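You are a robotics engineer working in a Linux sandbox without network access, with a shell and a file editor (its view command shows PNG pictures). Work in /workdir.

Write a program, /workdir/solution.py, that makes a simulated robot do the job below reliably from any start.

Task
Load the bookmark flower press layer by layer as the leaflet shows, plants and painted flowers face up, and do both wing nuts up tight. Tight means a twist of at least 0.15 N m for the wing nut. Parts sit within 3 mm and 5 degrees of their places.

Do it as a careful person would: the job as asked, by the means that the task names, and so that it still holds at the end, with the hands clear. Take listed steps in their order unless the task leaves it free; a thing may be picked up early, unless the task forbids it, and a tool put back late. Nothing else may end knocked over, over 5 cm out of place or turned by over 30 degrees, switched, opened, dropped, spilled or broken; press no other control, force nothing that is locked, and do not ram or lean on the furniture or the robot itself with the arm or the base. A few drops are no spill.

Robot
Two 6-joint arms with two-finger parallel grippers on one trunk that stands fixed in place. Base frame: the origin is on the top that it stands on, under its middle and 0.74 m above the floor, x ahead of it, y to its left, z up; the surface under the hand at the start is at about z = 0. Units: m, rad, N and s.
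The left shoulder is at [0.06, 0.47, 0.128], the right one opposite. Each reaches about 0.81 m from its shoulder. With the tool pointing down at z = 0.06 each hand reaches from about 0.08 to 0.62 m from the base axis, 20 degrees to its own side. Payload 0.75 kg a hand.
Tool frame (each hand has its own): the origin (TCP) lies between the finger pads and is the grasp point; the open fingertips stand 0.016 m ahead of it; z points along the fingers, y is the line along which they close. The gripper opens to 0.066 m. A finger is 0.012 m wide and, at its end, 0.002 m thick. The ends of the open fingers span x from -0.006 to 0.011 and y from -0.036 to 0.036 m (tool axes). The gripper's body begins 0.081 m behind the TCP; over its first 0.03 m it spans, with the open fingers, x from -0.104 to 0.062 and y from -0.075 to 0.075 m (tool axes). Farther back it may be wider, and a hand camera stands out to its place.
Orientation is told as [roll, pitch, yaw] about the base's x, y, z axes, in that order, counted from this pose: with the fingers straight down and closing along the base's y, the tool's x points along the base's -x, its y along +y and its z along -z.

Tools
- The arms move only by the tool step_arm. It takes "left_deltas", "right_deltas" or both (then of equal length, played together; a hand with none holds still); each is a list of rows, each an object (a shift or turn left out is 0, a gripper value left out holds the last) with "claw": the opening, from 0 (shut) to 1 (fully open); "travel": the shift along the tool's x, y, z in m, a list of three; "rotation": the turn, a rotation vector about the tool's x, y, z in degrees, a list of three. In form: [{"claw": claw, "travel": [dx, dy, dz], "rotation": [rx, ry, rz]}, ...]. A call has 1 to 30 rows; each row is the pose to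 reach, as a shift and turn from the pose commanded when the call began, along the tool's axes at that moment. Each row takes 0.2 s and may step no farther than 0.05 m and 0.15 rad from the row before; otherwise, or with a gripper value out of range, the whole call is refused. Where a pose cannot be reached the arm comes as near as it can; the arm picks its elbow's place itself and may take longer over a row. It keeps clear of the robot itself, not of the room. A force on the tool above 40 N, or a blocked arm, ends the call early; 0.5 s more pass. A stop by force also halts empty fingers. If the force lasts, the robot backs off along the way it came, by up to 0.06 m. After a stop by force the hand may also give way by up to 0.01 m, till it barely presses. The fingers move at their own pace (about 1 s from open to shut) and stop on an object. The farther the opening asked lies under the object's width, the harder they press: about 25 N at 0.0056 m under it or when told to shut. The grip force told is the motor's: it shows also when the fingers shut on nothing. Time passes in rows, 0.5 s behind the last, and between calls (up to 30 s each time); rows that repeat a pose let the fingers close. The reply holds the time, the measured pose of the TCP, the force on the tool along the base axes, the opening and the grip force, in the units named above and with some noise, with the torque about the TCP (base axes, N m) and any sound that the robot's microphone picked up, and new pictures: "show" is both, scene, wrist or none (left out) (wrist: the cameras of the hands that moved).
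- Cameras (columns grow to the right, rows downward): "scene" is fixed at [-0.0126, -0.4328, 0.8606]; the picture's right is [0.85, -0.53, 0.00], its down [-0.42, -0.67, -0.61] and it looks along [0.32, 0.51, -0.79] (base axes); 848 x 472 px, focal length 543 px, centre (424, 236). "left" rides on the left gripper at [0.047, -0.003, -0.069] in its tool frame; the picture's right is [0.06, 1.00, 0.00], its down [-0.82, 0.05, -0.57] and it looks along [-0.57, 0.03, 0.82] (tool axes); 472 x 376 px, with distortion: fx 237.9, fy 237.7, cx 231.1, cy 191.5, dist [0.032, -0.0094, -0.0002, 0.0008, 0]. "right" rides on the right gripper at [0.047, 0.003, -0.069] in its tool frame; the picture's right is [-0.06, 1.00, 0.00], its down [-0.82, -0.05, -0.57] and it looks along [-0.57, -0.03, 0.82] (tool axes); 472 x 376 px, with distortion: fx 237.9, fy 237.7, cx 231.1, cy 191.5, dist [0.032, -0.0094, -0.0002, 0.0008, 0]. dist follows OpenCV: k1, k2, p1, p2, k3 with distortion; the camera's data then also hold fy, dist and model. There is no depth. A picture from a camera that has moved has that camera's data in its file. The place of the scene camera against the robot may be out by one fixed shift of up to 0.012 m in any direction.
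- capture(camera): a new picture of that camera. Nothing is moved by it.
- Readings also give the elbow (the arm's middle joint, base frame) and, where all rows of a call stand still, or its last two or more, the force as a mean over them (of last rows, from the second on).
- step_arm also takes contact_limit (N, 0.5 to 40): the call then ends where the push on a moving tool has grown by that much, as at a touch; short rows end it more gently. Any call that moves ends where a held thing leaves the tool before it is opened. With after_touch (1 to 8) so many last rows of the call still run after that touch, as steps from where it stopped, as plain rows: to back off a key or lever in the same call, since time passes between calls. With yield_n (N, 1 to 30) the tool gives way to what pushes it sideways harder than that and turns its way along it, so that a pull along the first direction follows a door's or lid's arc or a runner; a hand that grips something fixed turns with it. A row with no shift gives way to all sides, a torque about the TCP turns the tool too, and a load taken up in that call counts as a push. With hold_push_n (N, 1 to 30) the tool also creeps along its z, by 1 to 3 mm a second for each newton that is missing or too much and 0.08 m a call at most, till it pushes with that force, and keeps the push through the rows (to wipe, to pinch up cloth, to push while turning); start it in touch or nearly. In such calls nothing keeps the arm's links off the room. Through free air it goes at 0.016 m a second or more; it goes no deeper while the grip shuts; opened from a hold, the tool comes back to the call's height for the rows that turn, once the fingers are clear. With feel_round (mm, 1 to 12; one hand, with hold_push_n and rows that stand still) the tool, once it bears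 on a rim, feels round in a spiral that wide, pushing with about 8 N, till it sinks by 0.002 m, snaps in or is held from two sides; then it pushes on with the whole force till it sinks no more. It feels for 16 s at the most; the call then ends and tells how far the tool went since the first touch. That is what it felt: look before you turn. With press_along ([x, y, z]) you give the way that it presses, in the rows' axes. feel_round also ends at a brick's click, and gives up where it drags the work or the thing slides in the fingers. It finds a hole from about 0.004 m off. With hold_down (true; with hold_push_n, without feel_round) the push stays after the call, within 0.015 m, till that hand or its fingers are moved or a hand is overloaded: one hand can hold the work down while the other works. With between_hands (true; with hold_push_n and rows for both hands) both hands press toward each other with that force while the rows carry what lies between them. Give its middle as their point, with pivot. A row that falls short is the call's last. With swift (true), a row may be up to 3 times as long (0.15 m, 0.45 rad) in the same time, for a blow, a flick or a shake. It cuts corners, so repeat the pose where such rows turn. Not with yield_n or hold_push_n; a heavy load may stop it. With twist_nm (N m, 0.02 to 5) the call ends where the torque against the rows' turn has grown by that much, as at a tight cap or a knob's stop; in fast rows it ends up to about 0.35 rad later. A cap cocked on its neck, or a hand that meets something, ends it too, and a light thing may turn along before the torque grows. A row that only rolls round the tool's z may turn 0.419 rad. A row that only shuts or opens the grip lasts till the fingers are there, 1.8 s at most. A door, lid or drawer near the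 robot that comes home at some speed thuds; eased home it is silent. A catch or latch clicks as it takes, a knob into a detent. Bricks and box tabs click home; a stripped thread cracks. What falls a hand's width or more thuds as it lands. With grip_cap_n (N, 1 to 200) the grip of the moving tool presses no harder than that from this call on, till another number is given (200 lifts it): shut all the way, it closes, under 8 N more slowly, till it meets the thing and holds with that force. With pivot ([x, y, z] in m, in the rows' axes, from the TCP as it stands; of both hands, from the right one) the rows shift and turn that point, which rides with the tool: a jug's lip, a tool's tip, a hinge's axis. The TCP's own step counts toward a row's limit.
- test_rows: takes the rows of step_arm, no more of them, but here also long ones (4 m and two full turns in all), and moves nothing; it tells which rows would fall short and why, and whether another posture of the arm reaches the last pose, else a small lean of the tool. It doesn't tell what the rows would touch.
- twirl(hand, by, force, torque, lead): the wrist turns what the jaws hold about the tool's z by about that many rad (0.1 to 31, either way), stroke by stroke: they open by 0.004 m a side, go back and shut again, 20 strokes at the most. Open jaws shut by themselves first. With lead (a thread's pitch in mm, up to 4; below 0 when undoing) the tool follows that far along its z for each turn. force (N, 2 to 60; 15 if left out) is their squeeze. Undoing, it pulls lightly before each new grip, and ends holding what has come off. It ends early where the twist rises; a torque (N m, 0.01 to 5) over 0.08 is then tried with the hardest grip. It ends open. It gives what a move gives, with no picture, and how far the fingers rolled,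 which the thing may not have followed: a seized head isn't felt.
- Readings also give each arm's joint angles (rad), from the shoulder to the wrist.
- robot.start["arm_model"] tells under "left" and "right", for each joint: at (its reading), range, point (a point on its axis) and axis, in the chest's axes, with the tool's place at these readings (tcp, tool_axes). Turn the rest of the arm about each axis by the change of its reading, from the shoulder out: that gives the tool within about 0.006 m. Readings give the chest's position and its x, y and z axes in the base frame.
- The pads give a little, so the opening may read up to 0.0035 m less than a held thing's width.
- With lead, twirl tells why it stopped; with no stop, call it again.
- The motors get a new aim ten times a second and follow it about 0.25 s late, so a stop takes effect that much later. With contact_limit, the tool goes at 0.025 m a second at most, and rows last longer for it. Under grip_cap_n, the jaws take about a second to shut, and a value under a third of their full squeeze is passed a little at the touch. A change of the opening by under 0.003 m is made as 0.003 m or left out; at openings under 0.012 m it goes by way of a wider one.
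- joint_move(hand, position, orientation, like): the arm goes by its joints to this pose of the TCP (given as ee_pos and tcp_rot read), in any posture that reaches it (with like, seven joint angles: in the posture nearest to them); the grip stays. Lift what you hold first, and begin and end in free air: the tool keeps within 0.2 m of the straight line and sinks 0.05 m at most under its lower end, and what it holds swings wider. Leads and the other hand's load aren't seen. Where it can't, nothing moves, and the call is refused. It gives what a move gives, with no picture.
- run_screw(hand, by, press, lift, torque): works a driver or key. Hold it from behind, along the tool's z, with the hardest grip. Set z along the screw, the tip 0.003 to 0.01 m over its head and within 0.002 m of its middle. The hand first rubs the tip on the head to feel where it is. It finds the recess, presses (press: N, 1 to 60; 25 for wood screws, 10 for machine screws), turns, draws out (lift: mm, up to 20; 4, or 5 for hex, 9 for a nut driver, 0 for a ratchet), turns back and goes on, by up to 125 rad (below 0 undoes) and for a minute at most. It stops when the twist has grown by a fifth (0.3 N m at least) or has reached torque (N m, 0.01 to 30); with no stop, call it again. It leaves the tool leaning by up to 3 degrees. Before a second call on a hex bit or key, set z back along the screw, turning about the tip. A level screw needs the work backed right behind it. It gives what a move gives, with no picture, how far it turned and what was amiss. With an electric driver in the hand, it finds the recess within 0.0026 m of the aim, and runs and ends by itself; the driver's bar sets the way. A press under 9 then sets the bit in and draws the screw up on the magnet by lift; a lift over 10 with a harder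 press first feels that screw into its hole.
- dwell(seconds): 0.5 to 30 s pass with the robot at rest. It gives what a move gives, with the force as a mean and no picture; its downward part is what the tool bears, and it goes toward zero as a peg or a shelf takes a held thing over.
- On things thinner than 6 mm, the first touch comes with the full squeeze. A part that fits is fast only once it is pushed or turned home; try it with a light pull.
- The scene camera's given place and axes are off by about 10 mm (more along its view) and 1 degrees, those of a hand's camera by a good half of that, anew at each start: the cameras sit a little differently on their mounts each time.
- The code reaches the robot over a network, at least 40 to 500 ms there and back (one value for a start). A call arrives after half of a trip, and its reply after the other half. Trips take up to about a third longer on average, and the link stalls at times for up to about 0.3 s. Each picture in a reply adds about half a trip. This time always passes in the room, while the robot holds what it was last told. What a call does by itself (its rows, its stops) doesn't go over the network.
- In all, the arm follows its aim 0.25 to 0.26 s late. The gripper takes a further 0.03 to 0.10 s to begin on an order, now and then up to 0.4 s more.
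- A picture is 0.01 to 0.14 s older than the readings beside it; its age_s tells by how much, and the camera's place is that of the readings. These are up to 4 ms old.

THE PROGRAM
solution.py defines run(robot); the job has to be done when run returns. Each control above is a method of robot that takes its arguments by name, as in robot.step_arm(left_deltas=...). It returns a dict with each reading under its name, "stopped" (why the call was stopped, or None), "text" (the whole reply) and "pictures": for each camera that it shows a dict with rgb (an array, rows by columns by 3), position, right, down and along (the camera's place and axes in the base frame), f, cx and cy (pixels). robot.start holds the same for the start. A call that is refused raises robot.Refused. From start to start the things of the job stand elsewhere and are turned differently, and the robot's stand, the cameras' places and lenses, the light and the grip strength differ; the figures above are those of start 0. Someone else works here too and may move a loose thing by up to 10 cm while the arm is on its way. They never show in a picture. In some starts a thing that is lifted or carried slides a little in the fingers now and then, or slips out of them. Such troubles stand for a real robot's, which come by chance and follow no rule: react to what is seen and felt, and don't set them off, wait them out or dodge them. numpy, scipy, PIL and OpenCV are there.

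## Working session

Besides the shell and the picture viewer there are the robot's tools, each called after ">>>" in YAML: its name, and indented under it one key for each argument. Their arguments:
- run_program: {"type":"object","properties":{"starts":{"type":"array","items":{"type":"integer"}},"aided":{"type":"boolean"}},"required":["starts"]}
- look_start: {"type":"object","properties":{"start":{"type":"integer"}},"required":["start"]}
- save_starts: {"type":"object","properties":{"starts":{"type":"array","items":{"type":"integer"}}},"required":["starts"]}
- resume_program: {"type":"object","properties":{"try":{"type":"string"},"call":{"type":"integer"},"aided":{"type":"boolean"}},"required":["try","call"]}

Start 0 reads:
time: 0.0
left_ee_pos: [0.3201, 0.2699, 0.3026]
left_tcp_rot: [0.009, 0.009, -0.001]
left_contact_force: [0.1, 0.7, 0.4]
left_torque: [0.01, 0.06, -0.03]
left_finger_gap: 0.0661
left_grip_force: 0.0
left_joint angles: [0.656, -0.068, 0.0, 1.4, 0.0, 1.822, 0.654]
left_elbow: [0.0911, 0.446, 0.4308]
right_ee_pos: [0.2891, -0.0062, 0.2196]
right_tcp_rot: [-0.014, 0.007, 0.003]
right_contact_force: [0.0, -0.1, -0.5]
right_torque: [-0.04, 0.03, 0.06]
right_finger_gap: 0.0661
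right_grip_force: 0.0
right_joint angles: [1.112, 0.689, 0.0, 0.548, 0.002, 1.92, 1.108]
right_elbow: [0.1651, -0.2579, 0.3209]
chest position: [0.0, 0.0002, 0.1279]
chest axes: [[1.0, 0.0, 0.0], [0.0, 1.0, 0.0], [0.0, 0.0, 1.0]]
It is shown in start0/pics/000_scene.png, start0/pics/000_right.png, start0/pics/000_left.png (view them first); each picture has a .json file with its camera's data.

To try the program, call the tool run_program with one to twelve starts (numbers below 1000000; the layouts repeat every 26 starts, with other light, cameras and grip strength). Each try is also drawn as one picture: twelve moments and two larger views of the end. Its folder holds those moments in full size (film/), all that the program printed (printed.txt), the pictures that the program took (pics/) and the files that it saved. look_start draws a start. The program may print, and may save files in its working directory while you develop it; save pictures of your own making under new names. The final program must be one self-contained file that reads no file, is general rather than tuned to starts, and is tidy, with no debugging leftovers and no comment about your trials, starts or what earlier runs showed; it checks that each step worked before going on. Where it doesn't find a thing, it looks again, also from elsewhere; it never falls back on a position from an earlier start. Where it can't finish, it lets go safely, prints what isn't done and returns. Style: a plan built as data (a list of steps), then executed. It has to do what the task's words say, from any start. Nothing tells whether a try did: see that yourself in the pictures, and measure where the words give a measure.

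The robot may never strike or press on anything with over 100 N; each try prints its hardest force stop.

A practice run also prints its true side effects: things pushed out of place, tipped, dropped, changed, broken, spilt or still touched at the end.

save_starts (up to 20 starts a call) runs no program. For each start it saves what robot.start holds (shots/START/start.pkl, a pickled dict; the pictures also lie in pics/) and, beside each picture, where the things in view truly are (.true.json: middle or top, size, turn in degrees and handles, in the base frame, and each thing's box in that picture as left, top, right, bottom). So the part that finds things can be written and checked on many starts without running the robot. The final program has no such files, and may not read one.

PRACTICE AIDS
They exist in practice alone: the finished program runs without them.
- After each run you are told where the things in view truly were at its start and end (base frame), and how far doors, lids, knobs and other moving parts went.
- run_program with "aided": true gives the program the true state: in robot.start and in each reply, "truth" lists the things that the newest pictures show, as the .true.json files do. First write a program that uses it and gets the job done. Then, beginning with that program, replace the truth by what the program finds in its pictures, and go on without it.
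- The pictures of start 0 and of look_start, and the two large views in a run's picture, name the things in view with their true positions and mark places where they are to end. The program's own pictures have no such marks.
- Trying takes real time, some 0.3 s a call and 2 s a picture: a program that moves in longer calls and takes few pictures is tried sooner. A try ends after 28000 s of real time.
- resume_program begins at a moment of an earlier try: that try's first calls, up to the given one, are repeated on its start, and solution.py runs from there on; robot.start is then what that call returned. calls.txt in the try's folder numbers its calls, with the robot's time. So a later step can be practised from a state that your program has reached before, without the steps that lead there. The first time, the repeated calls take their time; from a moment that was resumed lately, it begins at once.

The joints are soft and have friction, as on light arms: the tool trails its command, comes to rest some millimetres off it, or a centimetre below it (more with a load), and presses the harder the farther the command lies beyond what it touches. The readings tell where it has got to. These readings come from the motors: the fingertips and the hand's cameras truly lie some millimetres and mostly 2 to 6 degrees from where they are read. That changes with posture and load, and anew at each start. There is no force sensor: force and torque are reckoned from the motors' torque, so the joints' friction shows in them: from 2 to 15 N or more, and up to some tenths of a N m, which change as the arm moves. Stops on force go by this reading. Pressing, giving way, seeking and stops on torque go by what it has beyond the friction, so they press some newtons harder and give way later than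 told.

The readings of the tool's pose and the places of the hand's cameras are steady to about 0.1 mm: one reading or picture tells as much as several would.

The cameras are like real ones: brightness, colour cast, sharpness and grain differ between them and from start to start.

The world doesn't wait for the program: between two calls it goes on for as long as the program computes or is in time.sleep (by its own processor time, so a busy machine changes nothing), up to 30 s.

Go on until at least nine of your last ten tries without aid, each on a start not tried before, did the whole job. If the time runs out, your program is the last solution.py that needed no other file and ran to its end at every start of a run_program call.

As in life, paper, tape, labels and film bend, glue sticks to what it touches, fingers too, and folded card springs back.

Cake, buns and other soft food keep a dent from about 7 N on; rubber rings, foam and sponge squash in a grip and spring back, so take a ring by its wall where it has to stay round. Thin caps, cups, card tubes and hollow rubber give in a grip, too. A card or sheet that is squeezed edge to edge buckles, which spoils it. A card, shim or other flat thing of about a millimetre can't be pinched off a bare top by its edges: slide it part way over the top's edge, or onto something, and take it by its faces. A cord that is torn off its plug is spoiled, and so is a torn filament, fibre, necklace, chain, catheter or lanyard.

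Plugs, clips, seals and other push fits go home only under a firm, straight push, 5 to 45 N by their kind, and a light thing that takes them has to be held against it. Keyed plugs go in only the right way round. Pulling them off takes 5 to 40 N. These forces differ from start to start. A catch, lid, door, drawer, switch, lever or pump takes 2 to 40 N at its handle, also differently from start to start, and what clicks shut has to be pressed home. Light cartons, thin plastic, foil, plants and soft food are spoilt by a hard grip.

```bash
cd /workdir; ls -laR . | head -50; cat start0/pics/*.json; nproc; free -g; python3 -V; pip list 2>/dev/null
```

```text
.:
total 16
drwxr-xr-x  4 agent agent 4096 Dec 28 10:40 .
drwxr-xr-x 22 root  root  4096 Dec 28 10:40 ..
drwxr-xr-x  2 agent agent 4096 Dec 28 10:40 pics
drwxr-xr-x  3 agent agent 4096 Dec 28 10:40 start0

./pics:
total 8
drwxr-xr-x 2 agent agent 4096 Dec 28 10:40 .
drwxr-xr-x 4 agent agent 4096 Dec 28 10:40 ..

./start0:
total 12
drwxr-xr-x 3 agent agent 4096 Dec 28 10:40 .
drwxr-xr-x 4 agent agent 4096 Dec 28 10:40 ..
drwxr-xr-x 2 agent agent 4096 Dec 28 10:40 pics

./start0/pics:
total 1220
drwxr-xr-x 2 agent agent   4096 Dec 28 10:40 .
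drwxr-xr-x 3 agent agent   4096 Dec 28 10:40 ..
-rw-r--r-- 1 agent agent    273 Jan  1  1970 000_left.json
-rw-r--r-- 1 agent agent 257861 Jan  1  1970 000_left.png
-rw-r--r-- 1 agent agent    275 Jan  1  1970 000_right.json
-rw-r--r-- 1 agent agent 242433 Jan  1  1970 000_right.png
-rw-r--r-- 1 agent agent    200 Jan  1  1970 000_scene.json
-rw-r--r-- 1 agent agent 722516 Jan  1  1970 000_scene.png
{"position": [0.2734, 0.2651, 0.372], "right": [-0.057, 0.9984, 0.0089], "down": [0.8231, 0.042, 0.5663], "along": [0.5651, 0.0395, -0.8241], "f": 237.9, "cx": 231.1, "cy": 191.5, "fy": 237.7, "dist": [0.032, -0.0094, -0.0002, 0.0008, 0], "model": "radial", "age_s": 0.044}{"position": [0.2431, -0.0027, 0.288], "right": [0.057, 0.9982, -0.0154], "down": [0.822, -0.0383, 0.5682], "along": [0.5666, -0.045, -0.8228], "f": 237.9, "cx": 231.1, "cy": 191.5, "fy": 237.7, "dist": [0.032, -0.0094, -0.0002, 0.0008, 0], "model": "radial", "age_s": 0.041}{"position": [-0.0126, -0.4328, 0.8606], "right": [0.8451, -0.5347, 0.0], "down": [-0.4247, -0.6712, -0.6076], "along": [0.3249, 0.5134, -0.7943], "f": 542.6, "cx": 424.0, "cy": 236.0, "age_s": 0.042}2
               total        used        free      shared  buff/cache   available
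Mem:               3           0           3           0           0           3
Swap:              0           0           0
Python 3.13.15
```

View /workdir/start0/pics/000_scene.png

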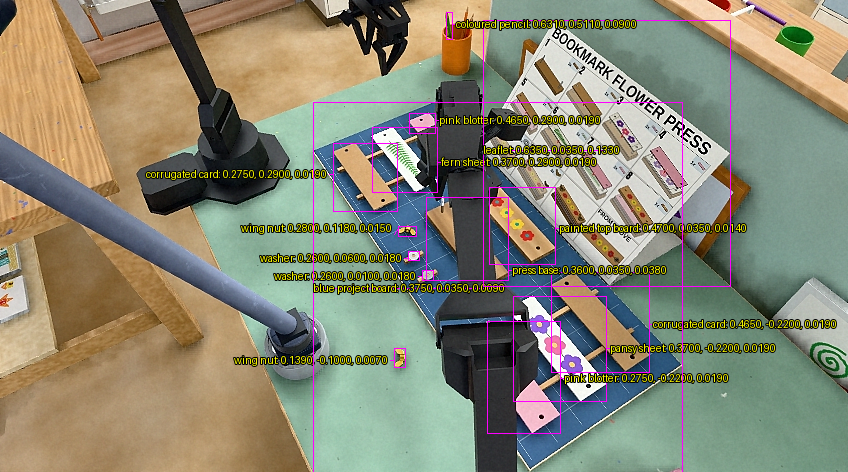

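View /workdir/start0/pics/000_right.png

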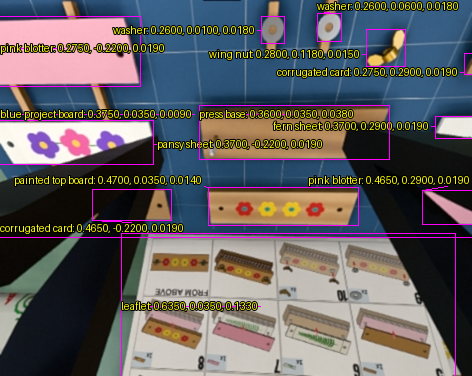

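View /workdir/start0/pics/000_left.png

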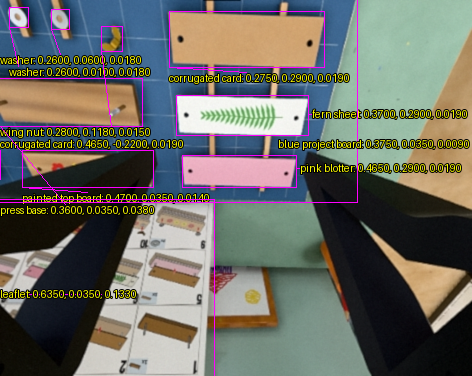

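>>> save_starts:
  starts: [0,1,2,3,4,5,6,7,8,9,10,11,12]

```text
shots/0: start.pkl, pics/000_scene.true.json, pics/000_right.true.json, pics/000_left.true.json
shots/1: start.pkl, pics/000_scene.true.json, pics/000_right.true.json, pics/000_left.true.json
shots/2: start.pkl, pics/000_scene.true.json, pics/000_right.true.json, pics/000_left.true.json
shots/3: start.pkl, pics/000_scene.true.json, pics/000_right.true.json, pics/000_left.true.json
shots/4: start.pkl, pics/000_scene.true.json, pics/000_right.true.json, pics/000_left.true.json
shots/5: start.pkl, pics/000_scene.true.json, pics/000_right.true.json, pics/000_left.true.json
shots/6: start.pkl, pics/000_scene.true.json, pics/000_right.true.json, pics/000_left.true.json
shots/7: start.pkl, pics/000_scene.true.json, pics/000_right.true.json, pics/000_left.true.json
shots/8: start.pkl, pics/000_scene.true.json, pics/000_right.true.json, pics/000_left.true.json
shots/9: start.pkl, pics/000_scene.true.json, pics/000_right.true.json, pics/000_left.true.json
shots/10: start.pkl, pics/000_scene.true.json, pics/000_right.true.json, pics/000_left.true.json
shots/11: start.pkl, pics/000_scene.true.json, pics/000_right.true.json, pics/000_left.true.json
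shots/12: start.pkl, pics/000_scene.true.json, pics/000_right.true.json, pics/000_left.true.json
```

>>> look_start:
  start: 1

```text
time: 0.0
left_ee_pos: [0.4012, 0.3483, 0.2211]
left_tcp_rot: [0.007, 0.014, -0.002]
left_contact_force: [0.1, 0.4, 0.6]
left_torque: [0.01, -0.01, -0.01]
left_finger_gap: 0.066
left_grip_force: 0.0
left_joint angles: [0.344, 0.021, 0.0, 1.571, -0.002, 1.567, 0.34]
left_elbow: [0.1221, 0.448, 0.4271]
right_ee_pos: [0.3433, -0.0801, 0.22]
right_tcp_rot: [-0.014, 0.01, 0.003]
right_contact_force: [0.4, 0.6, -0.4]
right_torque: [0.01, 0.03, 0.0]
right_finger_gap: 0.066
right_grip_force: 0.2
right_joint angles: [0.942, 0.475, 0.0, 0.92, 0.002, 1.763, 0.937]
right_elbow: [0.172, -0.3161, 0.367]
chest position: [0.0002, -0.0, 0.128]
chest axes: [[1.0, 0.0, 0.0], [0.0, 1.0, 0.0], [0.0, 0.0, 1.0]]
pictures: runs/002_start1/pics/000_scene.png, runs/002_start1/pics/000_right.png, runs/002_start1/pics/000_left.png
```

>>> save_starts:
  starts: [13,14,15,16,17,18,19,20,21,22,23,24,25]

```text
shots/13: start.pkl, pics/000_scene.true.json, pics/000_right.true.json, pics/000_left.true.json
shots/14: start.pkl, pics/000_scene.true.json, pics/000_right.true.json, pics/000_left.true.json
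shots/15: start.pkl, pics/000_scene.true.json, pics/000_right.true.json, pics/000_left.true.json
shots/16: start.pkl, pics/000_scene.true.json, pics/000_right.true.json, pics/000_left.true.json
shots/17: start.pkl, pics/000_scene.true.json, pics/000_right.true.json, pics/000_left.true.json
shots/18: start.pkl, pics/000_scene.true.json, pics/000_right.true.json, pics/000_left.true.json
shots/19: start.pkl, pics/000_scene.true.json, pics/000_right.true.json, pics/000_left.true.json
shots/20: start.pkl, pics/000_scene.true.json, pics/000_right.true.json, pics/000_left.true.json
shots/21: start.pkl, pics/000_scene.true.json, pics/000_right.true.json, pics/000_left.true.json
shots/22: start.pkl, pics/000_scene.true.json, pics/000_right.true.json, pics/000_left.true.json
shots/23: start.pkl, pics/000_scene.true.json, pics/000_right.true.json, pics/000_left.true.json
shots/24: start.pkl, pics/000_scene.true.json, pics/000_right.true.json, pics/000_left.true.json
shots/25: start.pkl, pics/000_scene.true.json, pics/000_right.true.json, pics/000_left.true.json
```

```bash
cd /workdir; ls -R shots/0; cat shots/0/pics/000_scene.true.json; echo; python3 -c "
import pickle
s=pickle.load(open('shots/0/start.pkl','rb'))
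for k,v in s.items():
    if k=='pictures':
        for c,p in v.items(): print(c,{a:(b if a!='rgb' else b.shape) for a,b in p.items()})
    else: print(k,':',v)
"
```

```text
shots/0:
pics
start.pkl

shots/0/pics:
000_left.json
000_left.png
000_left.true.json
000_right.json
000_right.png
000_right.true.json
000_scene.json
000_scene.png
000_scene.true.json
{"time_s": 0.0, "things": [{"name": "corrugated card", "centre": [0.275, 0.29, 0.019], "size": [0.19, 0.054, 0.004], "yaw": -90.0, "tilt": 0, "foot_top_z": [0.017, 0.021], "box": [333, 143, 397, 211]}, {"name": "pansy sheet", "centre": [0.37, -0.22, 0.019], "size": [0.19, 0.054, 0.004], "yaw": -90.0, "tilt": 0, "foot_top_z": [0.017, 0.021], "box": [513, 296, 606, 401]}, {"name": "pink blotter", "centre": [0.465, 0.29, 0.019], "size": [0.19, 0.054, 0.004], "yaw": -90.0, "tilt": 0, "foot_top_z": [0.017, 0.021], "box": [409, 113, 435, 133]}, {"name": "corrugated card", "centre": [0.465, -0.22, 0.019], "size": [0.19, 0.054, 0.004], "yaw": -90.0, "tilt": 0, "foot_top_z": [0.017, 0.021], "box": [551, 272, 649, 372]}, {"name": "fern sheet", "centre": [0.37, 0.29, 0.019], "size": [0.19, 0.054, 0.004], "yaw": -90.0, "tilt": 0, "foot_top_z": [0.017, 0.021], "box": [372, 127, 437, 192]}, {"name": "pink blotter", "centre": [0.275, -0.22, 0.019], "size": [0.19, 0.054, 0.004], "yaw": -90.0, "tilt": 0, "foot_top_z": [0.017, 0.021], "box": [487, 321, 560, 433]}, {"name": "painted top board", "centre": [0.47, 0.035, 0.014], "size": [0.2, 0.058, 0.012], "yaw": -90.0, "tilt": 0, "foot_top_z": [0.008, 0.02], "box": [489, 187, 555, 264]}, {"name": "washer", "centre": [0.26, 0.06, 0.018], "size": [0.02, 0.02, 0.002], "yaw": -90.0, "tilt": 0, "foot_top_z": [0.017, 0.019], "box": [408, 251, 419, 260]}, {"name": "washer", "centre": [0.26, 0.01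, 0.018], "size": [0.02, 0.02, 0.002], "yaw": -90.0, "tilt": 0, "foot_top_z": [0.017, 0.019], "box": [422, 270, 433, 280]}, {"name": "wing nut", "centre": [0.28, 0.118, 0.015], "size": [0.033, 0.014, 0.017], "yaw": -43.0, "tilt": 90, "foot_top_z": [0.008, 0.022], "box": [398, 226, 416, 236]}, {"name": "wing nut", "centre": [0.139, -0.1, 0.007], "size": [0.033, 0.014, 0.017], "yaw": -124.0, "tilt": 90, "foot_top_z": [0.0, 0.014], "box": [394, 348, 405, 367]}, {"name": "press base", "centre": [0.36, 0.035, 0.038], "size": [0.2, 0.058, 0.06], "yaw": -90.0, "tilt": 0, "foot_top_z": [0.008, 0.068], "box": [426, 197, 508, 280]}, {"name": "blue project board", "centre": [0.375, 0.035, 0.009], "size": [0.78, 0.32, 0.017], "yaw": -90.0, "tilt": 0, "foot_top_z": [0.0, 0.017], "box": [313, 102, 682, 472]}, {"name": "leaflet", "centre": [0.635, 0.035, 0.133], "size": [0.42, 0.193, 0.265], "yaw": -90.0, "tilt": 0, "foot_top_z": [0.0, 0.265], "box": [483, 20, 730, 286]}, {"name": "coloured pencil", "centre": [0.631, 0.511, 0.09], "size": [0.007, 0.008, 0.175], "yaw": -160.0, "tilt": 13, "foot_top_z": [0.004, 0.176], "box": [446, 12, 452, 39]}]}
stopped : None
text : time: 0.0
left_ee_pos: [0.3201, 0.2699, 0.3026]
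left_tcp_rot: [0.009, 0.009, -0.001]
left_contact_force: [0.1, 0.7, 0.4]
left_torque: [0.01, 0.06, -0.03]
left_finger_gap: 0.0661
left_grip_force: 0.0
left_joint angles: [0.656, -0.068, 0.0, 1.4, 0.0, 1.822, 0.654]
left_elbow: [0.0911, 0.446, 0.4308]
right_ee_pos: [0.2891, -0.0062, 0.2196]
right_tcp_rot: [-0.014, 0.007, 0.003]
right_contact_force: [0.0, -0.1, -0.5]
right_torque: [-0.04, 0.03, 0.06]
right_finger_gap: 0.0661
right_grip_force: 0.0
right_joint angles: [1.112, 0.689, 0.0, 0.548, 0.002, 1.92, 1.108]
right_elbow: [0.1651, -0.2579, 0.3209]
chest position: [0.0, 0.0002, 0.1279]
chest axes: [[1.0, 0.0, 0.0], [0.0, 1.0, 0.0], [0.0, 0.0, 1.0]]
time : 0.0
left_ee_pos : [0.3201, 0.2699, 0.3026]
left_tcp_rot : [0.009, 0.009, -0.001]
left_contact_force : [0.1, 0.7, 0.4]
left_torque : [0.01, 0.06, -0.03]
left_finger_gap : 0.0661
left_grip_force : 0.0
left_joint angles : [0.656, -0.068, 0.0, 1.4, 0.0, 1.822, 0.654]
left_elbow : [0.0911, 0.446, 0.4308]
right_ee_pos : [0.2891, -0.0062, 0.2196]
right_tcp_rot : [-0.014, 0.007, 0.003]
right_contact_force : [0.0, -0.1, -0.5]
right_torque : [-0.04, 0.03, 0.06]
right_finger_gap : 0.0661
right_grip_force : 0.0
right_joint angles : [1.112, 0.689, 0.0, 0.548, 0.002, 1.92, 1.108]
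right_elbow : [0.1651, -0.2579, 0.3209]
chest position : [0.0, 0.0002, 0.1279]
chest axes : [[1.0, 0.0, 0.0], [0.0, 1.0, 0.0], [0.0, 0.0, 1.0]]
scene {'position': array([-0.0126, -0.4328,  0.8606]), 'right': array([ 0.8451, -0.5347,  0.    ]), 'down': array([-0.4247, -0.6712, -0.6076]), 'along': array([ 0.3249,  0.5134, -0.7943]), 'f': 542.6, 'cx': 424.0, 'cy': 236.0, 'age_s': 0.042, 'rgb': (472, 848, 3)}
right {'position': array([ 0.2431, -0.0027,  0.288 ]), 'right': array([ 0.057 ,  0.9982, -0.0154]), 'down': array([ 0.822 , -0.0383,  0.5682]), 'along': array([ 0.5666, -0.045 , -0.8228]), 'f': 237.9, 'cx': 231.1, 'cy': 191.5, 'fy': 237.7, 'dist': array([ 0.032 , -0.0094, -0.0002,  0.0008,  0.    ]), 'model': 'radial', 'age_s': 0.041, 'rgb': (376, 472, 3)}
left {'position': array([0.2734, 0.2651, 0.372 ]), 'right': array([-0.057 ,  0.9984,  0.0089]), 'down': array([0.8231, 0.042 , 0.5663]), 'along': array([ 0.5651,  0.0395, -0.8241]), 'f': 237.9, 'cx': 231.1, 'cy': 191.5, 'fy': 237.7, 'dist': array([ 0.032 , -0.0094, -0.0002,  0.0008,  0.    ]), 'model': 'radial', 'age_s': 0.044, 'rgb': (376, 472, 3)}
arm_model : {'left': {'at': [0.65642, -0.06754, 0.00017, 1.39975, -0.00035, 1.82247, 0.6538], 'range': [[-3.05433, 3.05433], [-1.81514, 1.22173], [0.0, 0.0], [0.03491, 3.10669], [-3.05433, 3.05433], [-1.8326, 2.19911], [-3.05433, 3.05433]], 'point': [[0.06, 0.47, -0.048], [0.06, 0.47, 0.0], [0.06, 0.47, 0.0], [0.091, 0.4461, 0.3034], [0.245, 0.3275, 0.3507], [0.3219, 0.2682, 0.3743], [0.3209, 0.2691, 0.2696]], 'axis': [[0.0, 0.0, -1.0], [0.6102, 0.7922, 0.0], [0.0, 0.0, 0.0], [0.6102, 0.7922, 0.0], [-0.7698, 0.5929, -0.2364], [0.6102, 0.7923, 0.0003], [0.0101, -0.0082, 0.9999]], 'slides': [False, False, False, False, False, False, False], 'tcp': [0.32, 0.2699, 0.1746], 'tool_axes':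 [[-1.0, 0.0017, 0.0093], [0.0018, 1.0, 0.0082], [-0.0093, 0.0082, -0.9999]]}, 'right': {'at': [1.11195, 0.69028, 0.0, 0.54873, 0.00087, 1.91916, 1.10776], 'range': [[-3.05433, 3.05433], [-1.81514, 1.22173], [0.0, 0.0], [0.03491, 3.10669], [-3.05433, 3.05433], [-1.8326, 2.19911], [-3.05433, 3.05433]], 'point': [[0.06, -0.47, -0.048], [0.06, -0.47, 0.0], [0.06, -0.47, 0.0], [0.1649, -0.2576, 0.1934], [0.2487, -0.088, 0.2586], [0.2905, -0.0032, 0.2911], [0.2897, -0.0048, 0.1864]], 'axis': [[0.0, 0.0, 1.0], [-0.8966, 0.4429, 0.0], [0.0, 0.0, 0.0], [-0.8966, 0.4429, 0.0], [0.4187, 0.8477, 0.3257], [-0.8967, 0.4426, 0.0009], [-0.0082, -0.0146, -0.9999]], 'slides': [False, False, False, False, False, False, False], 'tcp': [0.289, -0.0062, 0.0914], 'tool_axes': [[-1.0, -0.0038, 0.0074], [-0.0039, 0.9999, -0.0145], [-0.0074, -0.0146, -0.9999]]}}
```

View /workdir/runs/002_start1/pics/000_scene.png

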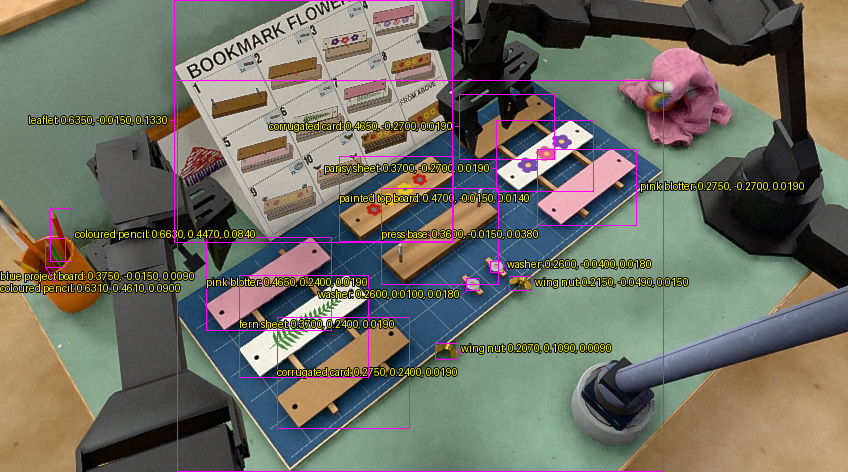

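```bash
cd /workdir; cat > tab.py <<'E'
import json,pickle,glob
for s in range(26):
    T={}
    for c in ['scene','left','right']:
        for t in json.load(open(f'shots/{s}/pics/000_{c}.true.json'))['things']:
            T[(t['name'],tuple(t['centre']))]=t
    st=pickle.load(open(f'shots/{s}/start.pkl','rb'))
    print('==',s,'cam',st['pictures']['scene']['position'],'L',st['left_ee_pos'],'R',st['right_ee_pos'], 'sh',st['arm_model']['left']['point'][1],st['chest position'])
    for k in sorted(T):
        t=T[k]
        if t['name'] in('coloured pencil',):continue
        print('   ',t['name'],t['centre'],t['size'],t['yaw'],t['tilt'])
E
python3 tab.py | head -150
```

```text
== 0 cam [-0.0126 -0.4328  0.8606] L [0.3201, 0.2699, 0.3026] R [0.2891, -0.0062, 0.2196] sh [0.06, 0.47, 0.0] [0.0, 0.0002, 0.1279]
    blue project board [0.375, 0.035, 0.009] [0.78, 0.32, 0.017] -90.0 0
    corrugated card [0.275, 0.29, 0.019] [0.19, 0.054, 0.004] -90.0 0
    corrugated card [0.465, -0.22, 0.019] [0.19, 0.054, 0.004] -90.0 0
    fern sheet [0.37, 0.29, 0.019] [0.19, 0.054, 0.004] -90.0 0
    leaflet [0.635, 0.035, 0.133] [0.42, 0.193, 0.265] -90.0 0
    painted top board [0.47, 0.035, 0.014] [0.2, 0.058, 0.012] -90.0 0
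    pansy sheet [0.37, -0.22, 0.019] [0.19, 0.054, 0.004] -90.0 0
    pink blotter [0.275, -0.22, 0.019] [0.19, 0.054, 0.004] -90.0 0
    pink blotter [0.465, 0.29, 0.019] [0.19, 0.054, 0.004] -90.0 0
    press base [0.36, 0.035, 0.038] [0.2, 0.058, 0.06] -90.0 0
    washer [0.26, 0.01, 0.018] [0.02, 0.02, 0.002] -90.0 0
    washer [0.26, 0.06, 0.018] [0.02, 0.02, 0.002] -90.0 0
    wing nut [0.139, -0.1, 0.007] [0.033, 0.014, 0.017] -124.0 90
    wing nut [0.28, 0.118, 0.015] [0.033, 0.014, 0.017] -43.0 90
== 1 cam [-0.095   0.4095  0.8609] L [0.4012, 0.3483, 0.2211] R [0.3433, -0.0801, 0.22] sh [0.06, 0.47, 0.0] [0.0002, -0.0, 0.128]
    blue project board [0.375, -0.015, 0.009] [0.78, 0.32, 0.017] -90.0 0
    corrugated card [0.275, 0.24, 0.019] [0.19, 0.054, 0.004] -90.0 0
    corrugated card [0.465, -0.27, 0.019] [0.19, 0.054, 0.004] -90.0 0
    fern sheet [0.37, 0.24, 0.019] [0.19, 0.054, 0.004] -90.0 0
    leaflet [0.635, -0.015, 0.133] [0.42, 0.193, 0.265] -90.0 0
    painted top board [0.47, -0.015, 0.014] [0.2, 0.058, 0.012] -90.0 0
    pansy sheet [0.37, -0.27, 0.019] [0.19, 0.054, 0.004] -90.0 0
    pink blotter [0.275, -0.27, 0.019] [0.19, 0.054, 0.004] -90.0 0
    pink blotter [0.465, 0.24, 0.019] [0.19, 0.054, 0.004] -90.0 0
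    press base [0.36, -0.015, 0.038] [0.2, 0.058, 0.06] -90.0 0
    washer [0.26, -0.04, 0.018] [0.02, 0.02, 0.002] -90.0 0
    washer [0.26, 0.01, 0.018] [0.02, 0.02, 0.002] -90.0 0
    wing nut [0.207, 0.109, 0.009] [0.033, 0.014, 0.017] -148.0 117
    wing nut [0.215, -0.049, 0.015] [0.033, 0.014, 0.017] -152.0 90
== 2 cam [-0.1395 -0.6128  1.1657] L [0.3468, 0.2879, 0.2664] R [0.3437, -0.0796, 0.2201] sh [0.06, 0.47, 0.0] [-0.0, 0.0, 0.1281]
    blue project board [0.375, -0.015, 0.009] [0.78, 0.32, 0.017] -90.0 0
    corrugated card [0.275, 0.24, 0.019] [0.19, 0.054, 0.004] -90.0 0
    corrugated card [0.465, -0.27, 0.019] [0.19, 0.054, 0.004] -90.0 0
    fern sheet [0.37, 0.24, 0.019] [0.19, 0.054, 0.004] -90.0 0
    leaflet [0.635, -0.015, 0.133] [0.42, 0.193, 0.265] -90.0 0
    painted top board [0.441, -0.06, 0.014] [0.2, 0.058, 0.012] 94.0 0
    pansy sheet [0.37, -0.27, 0.019] [0.19, 0.054, 0.004] -90.0 0
    pink blotter [0.275, -0.27, 0.019] [0.19, 0.054, 0.004] -90.0 0
    pink blotter [0.465, 0.24, 0.019] [0.19, 0.054, 0.004] -90.0 0
    press base [0.36, -0.015, 0.038] [0.2, 0.058, 0.06] -90.0 0
    washer [0.26, -0.04, 0.018] [0.02, 0.02, 0.002] -90.0 0
    washer [0.26, 0.01, 0.018] [0.02, 0.02, 0.002] -90.0 0
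    wing nut [0.21, -0.062, 0.007] [0.033, 0.014, 0.017] 136.0 85
    wing nut [0.232, 0.047, 0.015] [0.033, 0.014, 0.017] -11.0 90
== 3 cam [0.0297 0.0666 1.0212] L [0.2775, 0.2188, 0.2937] R [0.3496, -0.0499, 0.2188] sh [0.06, 0.47, 0.0] [-0.0001, 0.0, 0.1279]
    blue project board [0.375, -0.015, 0.009] [0.78, 0.32, 0.017] -90.0 0
    corrugated card [0.275, 0.24, 0.019] [0.19, 0.054, 0.004] -90.0 0
    corrugated card [0.465, -0.27, 0.019] [0.19, 0.054, 0.004] -90.0 0
    fern sheet [0.37, 0.24, 0.019] [0.19, 0.054, 0.004] -90.0 0
    leaflet [0.635, -0.015, 0.133] [0.42, 0.193, 0.265] -90.0 0
    painted top board [0.47, -0.015, 0.014] [0.2, 0.058, 0.012] -90.0 0
    pansy sheet [0.37, -0.27, 0.019] [0.19, 0.054, 0.004] -90.0 0
    pink blotter [0.275, -0.27, 0.019] [0.19, 0.054, 0.004] -90.0 0
    pink blotter [0.465, 0.24, 0.019] [0.19, 0.054, 0.004] -90.0 0
    press base [0.36, -0.015, 0.038] [0.2, 0.058, 0.06] -90.0 0
    washer [0.26, -0.04, 0.018] [0.02, 0.02, 0.002] -90.0 0
    washer [0.26, 0.01, 0.018] [0.02, 0.02, 0.002] -90.0 0
    wing nut [0.222, -0.113, 0.015] [0.033, 0.014, 0.017] -17.0 90
    wing nut [0.222, 0.057, 0.013] [0.033, 0.014, 0.017] 99.0 118
== 4 cam [-0.0398  0.4712  0.833 ] L [0.3936, 0.323, 0.2439] R [0.338, -0.0992, 0.2199] sh [0.06, 0.47, 0.0] [-0.0, 0.0, 0.1279]
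    blue project board [0.375, -0.015, 0.009] [0.78, 0.32, 0.017] -90.0 0
    corrugated card [0.275, 0.24, 0.019] [0.19, 0.054, 0.004] -90.0 0
    corrugated card [0.465, -0.27, 0.019] [0.19, 0.054, 0.004] -90.0 0
    fern sheet [0.37, 0.24, 0.019] [0.19, 0.054, 0.004] -90.0 0
    leaflet [0.637, -0.012, 0.133] [0.42, 0.193, 0.265] -90.0 0
    painted top board [0.47, -0.015, 0.014] [0.2, 0.058, 0.012] -90.0 0
    pansy sheet [0.37, -0.27, 0.019] [0.19, 0.054, 0.004] -90.0 0
    pink blotter [0.275, -0.27, 0.019] [0.19, 0.054, 0.004] -90.0 0
    pink blotter [0.465, 0.24, 0.019] [0.19, 0.054, 0.004] -90.0 0
    press base [0.36, -0.015, 0.038] [0.2, 0.058, 0.06] -90.0 0
    washer [0.26, -0.04, 0.018] [0.02, 0.02, 0.002] -90.0 0
    washer [0.26, 0.01, 0.018] [0.02, 0.02, 0.002] -90.0 0
    wing nut [0.2, 0.102, 0.007] [0.033, 0.014, 0.017] -43.0 90
    wing nut [0.212, -0.144, 0.007] [0.033, 0.014, 0.017] 116.0 85
== 5 cam [-0.1057  0.4189  0.8426] L [0.3291, 0.258, 0.2521] R [0.2795, -0.0727, 0.2755] sh [0.06, 0.47, 0.0] [-0.0001, 0.0001, 0.128]
    blue project board [0.375, -0.015, 0.009] [0.78, 0.32, 0.017] -90.0 0
    corrugated card [0.275, 0.24, 0.019] [0.19, 0.054, 0.004] -90.0 0
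    corrugated card [0.465, -0.27, 0.019] [0.19, 0.054, 0.004] -90.0 0
    fern sheet [0.37, 0.24, 0.019] [0.19, 0.054, 0.004] -90.0 0
    leaflet [0.635, -0.015, 0.133] [0.42, 0.193, 0.265] -90.0 0
    painted top board [0.461, -0.003, 0.014] [0.2, 0.058, 0.012] -72.0 0
    pansy sheet [0.37, -0.27, 0.019] [0.19, 0.054, 0.004] -90.0 0
    pink blotter [0.275, -0.27, 0.019] [0.19, 0.054, 0.004] -90.0 0
    pink blotter [0.465, 0.24, 0.019] [0.19, 0.054, 0.004] -90.0 0
    press base [0.36, -0.015, 0.038] [0.2, 0.058, 0.06] -90.0 0
    washer [0.26, -0.04, 0.018] [0.02, 0.02, 0.002] -90.0 0
    washer [0.26, 0.01, 0.018] [0.02, 0.02, 0.002] -90.0 0
    wing nut [0.222, 0.06, 0.015] [0.033, 0.014, 0.017] -39.0 90
    wing nut [0.238, -0.147, 0.015] [0.033, 0.014, 0.017] -8.0 90
== 6 cam [-0.7397 -0.9981  0.9792] L [0.2961, 0.1938, 0.2814] R [0.3446, -0.0755, 0.2196] sh [0.06, 0.47, 0.0] [0.0001, 0.0, 0.128]
    blue project board [0.375, -0.015, 0.009] [0.78, 0.32, 0.017] -90.0 0
    corrugated card [0.275, 0.24, 0.019] [0.19, 0.054, 0.004] -90.0 0
    corrugated card [0.465, -0.27, 0.019] [0.19, 0.054, 0.004] -90.0 0
    fern sheet [0.37, 0.24, 0.019] [0.19, 0.054, 0.004] -90.0 0
    leaflet [0.635, -0.015, 0.133] [0.42, 0.193, 0.265] -90.0 0
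    painted top board [0.47, -0.015, 0.014] [0.2, 0.058, 0.012] -90.0 0
    pansy sheet [0.37, -0.27, 0.019] [0.19, 0.054, 0.004] -90.0 0
    pink blotter [0.275, -0.27, 0.019] [0.19, 0.054, 0.004] -90.0 0
    pink blotter [0.465, 0.24, 0.019] [0.19, 0.054, 0.004] -90.0 0
    press base [0.36, -0.015, 0.038] [0.2, 0.058, 0.06] -90.0 0
    washer [0.26, -0.04, 0.018] [0.02, 0.02, 0.002] -90.0 0
    washer [0.26, 0.01, 0.018] [0.02, 0.02, 0.002] -90.0 0
    wing nut [0.165, -0.134, 0.007] [0.033, 0.014, 0.017] 46.0 90
    wing nut [0.225, 0.086, 0.015] [0.033, 0.014, 0.017] 177.0 90
== 7 cam [-0.6553  0.9874  1.0611] L [0.2935, 0.1977, 0.2999] R [0.3462, -0.0677, 0.2197] sh [0.06, 0.47, 0.0] [0.0001, 0.0001, 0.1281]
    blue project board [0.375, -0.015, 0.009] [0.78, 0.32, 0.017] -90.0 0
    corrugated card [0.275, 0.24, 0.019] [0.19, 0.054, 0.004] -90.0 0
    corrugated card [0.465, -0.27, 0.019] [0.19, 0.054, 0.004] -90.0 0
    fern sheet [0.37, 0.24, 0.019] [0.19, 0.054, 0.004] -90.0 0
    leaflet [0.635, -0.015, 0.133] [0.42, 0.193, 0.265] -90.0 0
    painted top board [0.443, 0.013, 0.014] [0.2, 0.058, 0.012] 88.0 0
    pansy sheet [0.37, -0.27, 0.019] [0.19, 0.054, 0.004] -90.0 0
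    pink blotter [0.275, -0.27, 0.019] [0.19, 0.054, 0.004] -90.0 0
    pink blotter [0.465, 0.24, 0.019] [0.19, 0.054, 0.004] -90.0 0
    press base [0.36, -0.015, 0.038] [0.2, 0.058, 0.06] -90.0 0
    washer [0.26, -0.04, 0.018] [0.02, 0.02, 0.002] -90.0 0
    washer [0.26, 0.01, 0.018] [0.02, 0.02, 0.002] -90.0 0
    wing nut [0.225, 0.075, 0.015] [0.033, 0.014, 0.017] 16.0 90
    wing nut [0.249, -0.144, 0.015] [0.033, 0.014, 0.017] -153.0 90
== 8 cam [-0.3292 -0.9754  1.3421] L [0.3014, 0.1844, 0.2729] R [0.3419, -0.0861, 0.2198] sh [0.06, 0.47, 0.0] [-0.0001, -0.0001, 0.1281]
    blue project board [0.375, -0.015, 0.009] [0.78, 0.32, 0.017] -90.0 0
    corrugated card [0.275, 0.24, 0.019] [0.19, 0.054, 0.004] -90.0 0
    corrugated card [0.465, -0.27, 0.019] [0.19, 0.054, 0.004] -90.0 0
    fern sheet [0.37, 0.24, 0.019] [0.19, 0.054, 0.004] -90.0 0
    leaflet [0.635, -0.015, 0.133] [0.42, 0.193, 0.265] -90.0 0
    painted top board [0.486, 0.004, 0.014] [0.2, 0.058, 0.012] 92.0 0
    pansy sheet [0.37, -0.27, 0.019] [0.19, 0.054, 0.004] -90.0 0
    pink blotter [0.275, -0.27, 0.019] [0.19, 0.054, 0.004] -90.0 0
    pink blotter [0.465, 0.24, 0.019] [0.19, 0.054, 0.004] -90.0 0
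    press base [0.36, -0.015, 0.038] [0.2, 0.058, 0.06] -90.0 0
    washer [0.26, -0.04, 0.018] [0.02, 0.02, 0.002] -90.0 0
    washer [0.26, 0.01, 0.018] [0.02, 0.02, 0.002] -90.0 0
    wing nut [0.129, 0.147, 0.007] [0.033, 0.014, 0.017] 3.0 90
    wing nut [0.158, -0.125, 0.007] [0.033, 0.014, 0.017] 58.0 90
== 9 cam [-0.6549  1.0183  1.0186] L [0.2999, 0.1866, 0.2455] R [0.3381, -0.0993, 0.2205] sh [0.06, 0.47, 0.0] [0.0001, -0.0, 0.1281]
    blue project board [0.375, -0.015, 0.009] [0.78, 0.32, 0.017] -90.0 0
    corrugated card [0.275, 0.24, 0.019] [0.19, 0.054, 0.004] -90.0 0
    corrugated card [0.465, -0.27, 0.019] [0.19, 0.054, 0.004] -90.0 0
    fern sheet [0.37, 0.24, 0.019] [0.19, 0.054, 0.004] -90.0 0
    leaflet [0.635, -0.015, 0.133] [0.42, 0.193, 0.265] -90.0 0
    painted top board [0.47, -0.015, 0.014] [0.2, 0.058, 0.012] -90.0 0
    pansy sheet [0.37, -0.27, 0.019] [0.19, 0.054, 0.004] -90.0 0
    pink blotter [0.275, -0.27, 0.019] [0.19, 0.054, 0.004] -90.0 0
    pink blotter [0.465, 0.24, 0.019] [0.19, 0.054, 0.004] -90.0 0
    press base [0.36, -0.015, 0.038] [0.2, 0.058, 0.06] -90.0 0
    washer [0.26, -0.04, 0.018] [0.02, 0.02, 0.002] -90.0 0
    washer [0.26, 0.01, 0.018] [0.02, 0.02, 0.002] -90.0 0
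    wing nut [0.141, -0.143, 0.007] [0.033, 0.014, 0.017] 48.0 90
    wing nut [0.203, 0.048, 0.009] [0.033, 0.014, 0.017] 80.0 0Traceback (most recent call last):
  File "/workdir/tab.py", line 12, in <module>
    print('   ',t['name'],t['centre'],t['size'],t['yaw'],t['tilt'])
                                      ~^^^^^^^^
KeyError: 'size'
```

```bash
cd /workdir; mkdir -p tmp; python3 -c "
import cv2,numpy as np
for k in range(0,26,6):
    ims=[cv2.imread(f'shots/{s}/pics/000_scene.png') for s in range(k,min(k+6,26))]
    for i,im in enumerate(ims): cv2.putText(im,str(k+i),(10,30),0,1,(0,0,255),2)
    while len(ims)<6: ims.append(ims[0]*0)
    cv2.imwrite(f'tmp/m{k}.png',np.vstack([np.hstack(ims[i:i+2]) for i in (0,2,4)]))
"
```

```text
(no output)
```

View /workdir/tmp/m0.png

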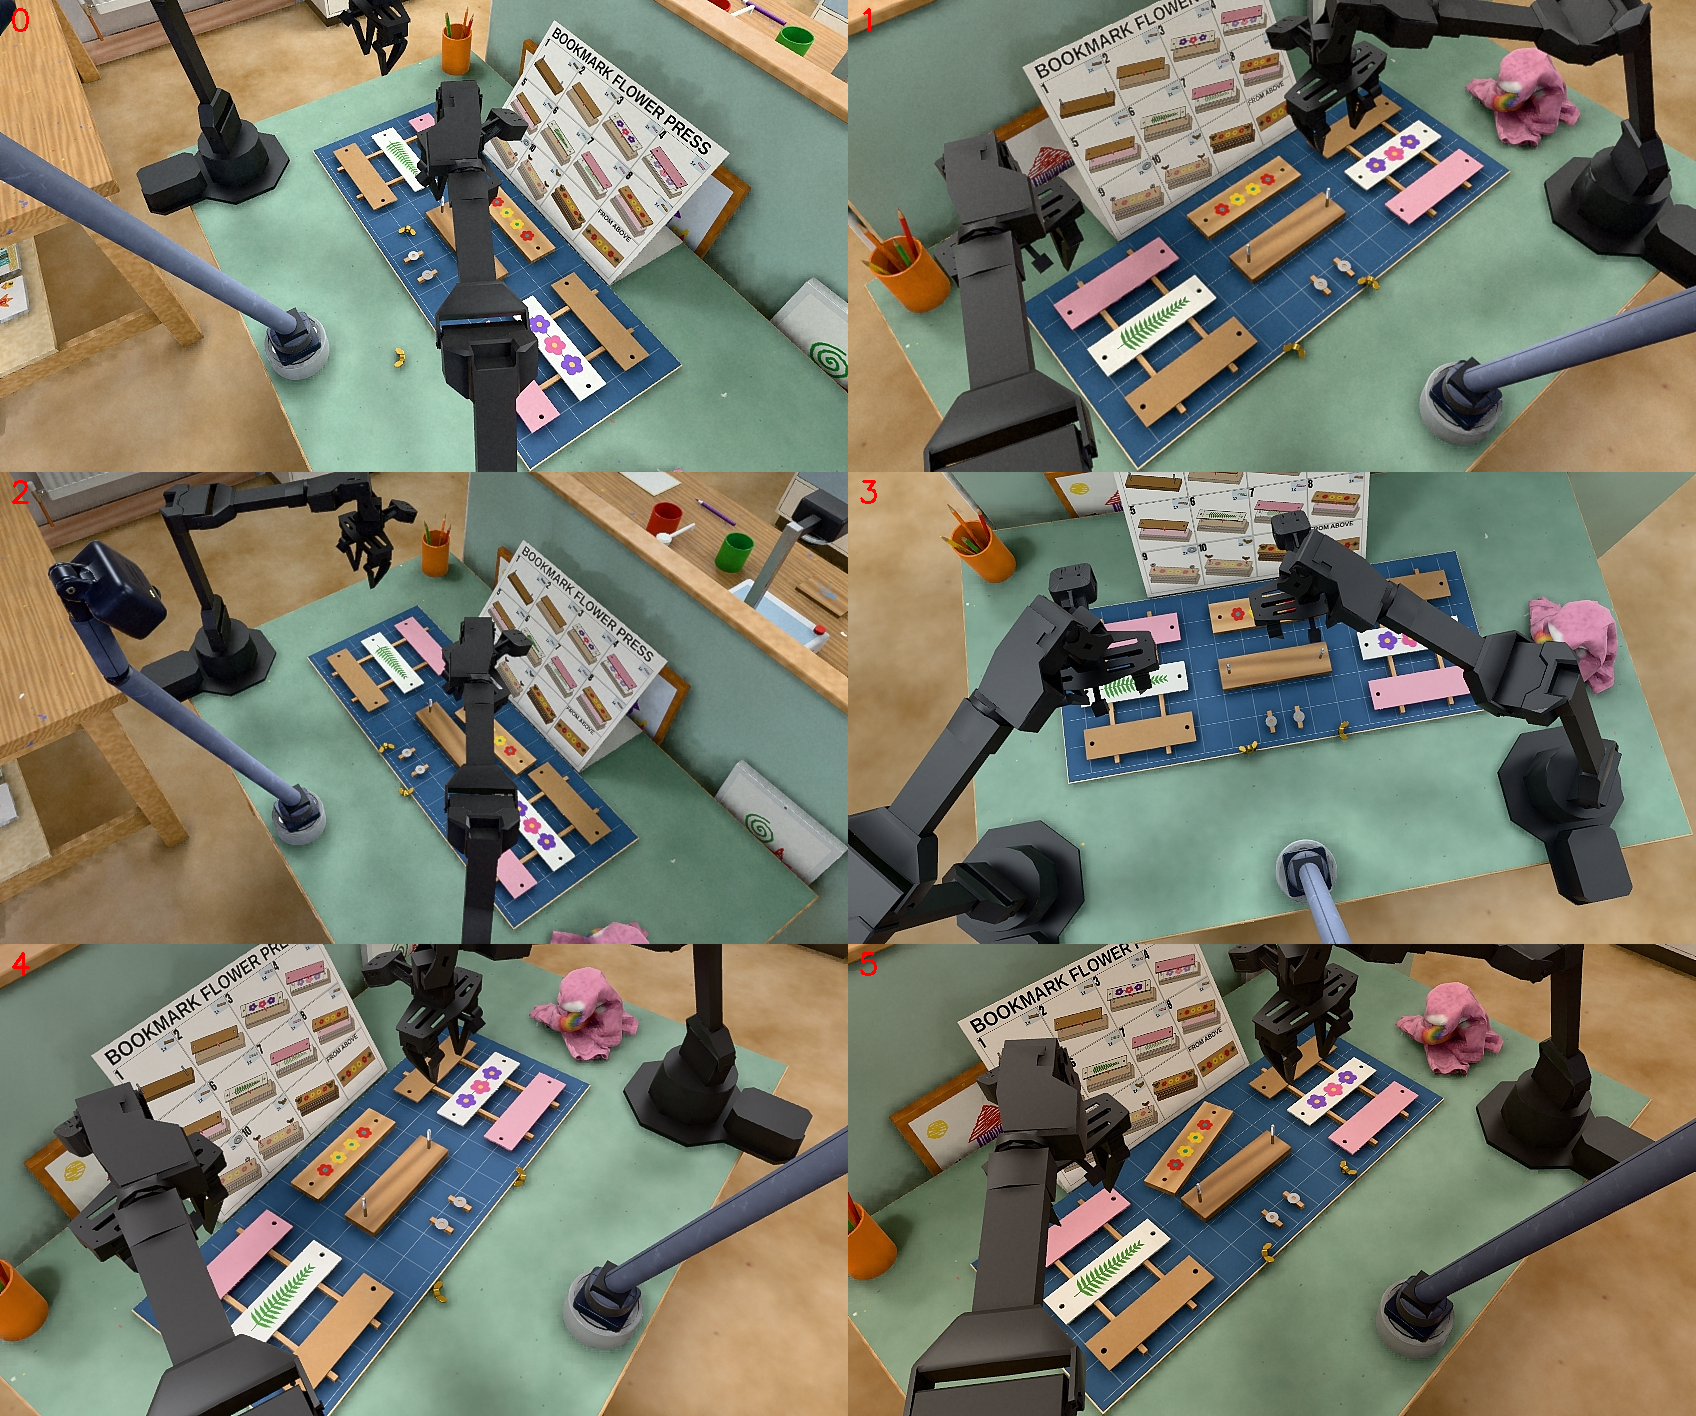

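```bash
cd /workdir; cat > tab.py <<'E'
import json,pickle,glob
names=set()
for s in range(26):
    T={}
    for c in ['scene','left','right']:
        for t in json.load(open(f'shots/{s}/pics/000_{c}.true.json'))['things']:
            T[(t['name'],tuple(t.get('centre',[0])))]=t
            names.add(t['name'])
    st=pickle.load(open(f'shots/{s}/start.pkl','rb'))
    def f(n): return [(t['centre'],t['yaw'],t['tilt']) for k,t in sorted(T.items()) if t['name']==n]
    b=f('blue project board')[0]
    odd=[]
    nom={'corrugated card':[(-.1,.255),(.09,-.255)],'fern sheet':[(-.005,.255)],'pansy sheet':[(-.005,-.255)],'pink blotter':[(-.1,-.255),(.09,.255)],'press base':[(-.015,0)],'washer':[(-.115,.025),(-.115,-.025)],'painted top board':[(.095,0)],'leaflet':[(.26,0)]}
    for n,ps in nom.items():
        for c,y,tl in f(n):
            if min(abs(c[0]-b[0][0]-p[0])+abs(c[1]-b[0][1]-p[1]) for p in ps)>.002 or y!=b[1] or tl: odd.append((n,c,y,tl))
    print(s,'board',b[0][:2],b[1],'cam',st['pictures']['scene']['position'],'nuts',f('wing nut'),'ODD',odd)
print(names)
E
python3 tab.py; python3 -c "
import cv2
im=cv2.imread('shots/1/pics/000_scene.png')[0:260,160:480]
cv2.imwrite('tmp/a.png',cv2.resize(im,None,fx=4,fy=4,interpolation=cv2.INTER_CUBIC))"
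```

```text
0 board [0.375, 0.035] -90.0 cam [-0.0126 -0.4328  0.8606] nuts [([0.139, -0.1, 0.007], -124.0, 90), ([0.28, 0.118, 0.015], -43.0, 90)] ODD []
1 board [0.375, -0.015] -90.0 cam [-0.095   0.4095  0.8609] nuts [([0.207, 0.109, 0.009], -148.0, 117), ([0.215, -0.049, 0.015], -152.0, 90)] ODD []
2 board [0.375, -0.015] -90.0 cam [-0.1395 -0.6128  1.1657] nuts [([0.21, -0.062, 0.007], 136.0, 85), ([0.232, 0.047, 0.015], -11.0, 90)] ODD [('painted top board', [0.441, -0.06, 0.014], 94.0, 0)]
3 board [0.375, -0.015] -90.0 cam [0.0297 0.0666 1.0212] nuts [([0.222, -0.113, 0.015], -17.0, 90), ([0.222, 0.057, 0.013], 99.0, 118)] ODD []
4 board [0.375, -0.015] -90.0 cam [-0.0398  0.4712  0.833 ] nuts [([0.2, 0.102, 0.007], -43.0, 90), ([0.212, -0.144, 0.007], 116.0, 85)] ODD [('leaflet', [0.637, -0.012, 0.133], -90.0, 0)]
5 board [0.375, -0.015] -90.0 cam [-0.1057  0.4189  0.8426] nuts [([0.222, 0.06, 0.015], -39.0, 90), ([0.238, -0.147, 0.015], -8.0, 90)] ODD [('painted top board', [0.461, -0.003, 0.014], -72.0, 0)]
6 board [0.375, -0.015] -90.0 cam [-0.7397 -0.9981  0.9792] nuts [([0.165, -0.134, 0.007], 46.0, 90), ([0.225, 0.086, 0.015], 177.0, 90)] ODD []
7 board [0.375, -0.015] -90.0 cam [-0.6553  0.9874  1.0611] nuts [([0.225, 0.075, 0.015], 16.0, 90), ([0.249, -0.144, 0.015], -153.0, 90)] ODD [('painted top board', [0.443, 0.013, 0.014], 88.0, 0)]
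8 board [0.375, -0.015] -90.0 cam [-0.3292 -0.9754  1.3421] nuts [([0.129, 0.147, 0.007], 3.0, 90), ([0.158, -0.125, 0.007], 58.0, 90)] ODD [('painted top board', [0.486, 0.004, 0.014], 92.0, 0)]
9 board [0.375, -0.015] -90.0 cam [-0.6549  1.0183  1.0186] nuts [([0.141, -0.143, 0.007], 48.0, 90), ([0.203, 0.048, 0.009], 80.0, 0)] ODD []
10 board [0.375, -0.015] -90.0 cam [0.0949 0.072  1.0374] nuts [([0.216, 0.067, 0.015], -175.0, 90), ([0.275, -0.081, 0.015], -151.0, 90)] ODD []
11 board [0.375, -0.015] -90.0 cam [-0.3106  0.7166  1.5074] nuts [([0.201, 0.046, 0.007], -88.0, 90), ([0.217, -0.217, 0.015], -62.0, 90)] ODD []
12 board [0.375, -0.015] -90.0 cam [-0.3662 -0.7092  1.5048] nuts [([0.213, 0.017, 0.011], -1.0, 135), ([0.218, -0.19, 0.015], 86.0, 90)] ODD []
13 board [0.375, -0.015] -90.0 cam [0.0235 0.0539 1.0209] nuts [([0.266, -0.125, 0.015], 165.0, 90), ([0.275, 0.11, 0.015], 16.0, 90)] ODD [('painted top board', [0.467, -0.056, 0.014], 98.0, 0)]Traceback (most recent call last):
  File "/workdir/tab.py", line 11, in <module>
    b=f('blue project board')[0]
      ~~~~~~~~~~~~~~~~~~~~~~~^^^
IndexError: list index out of range
```

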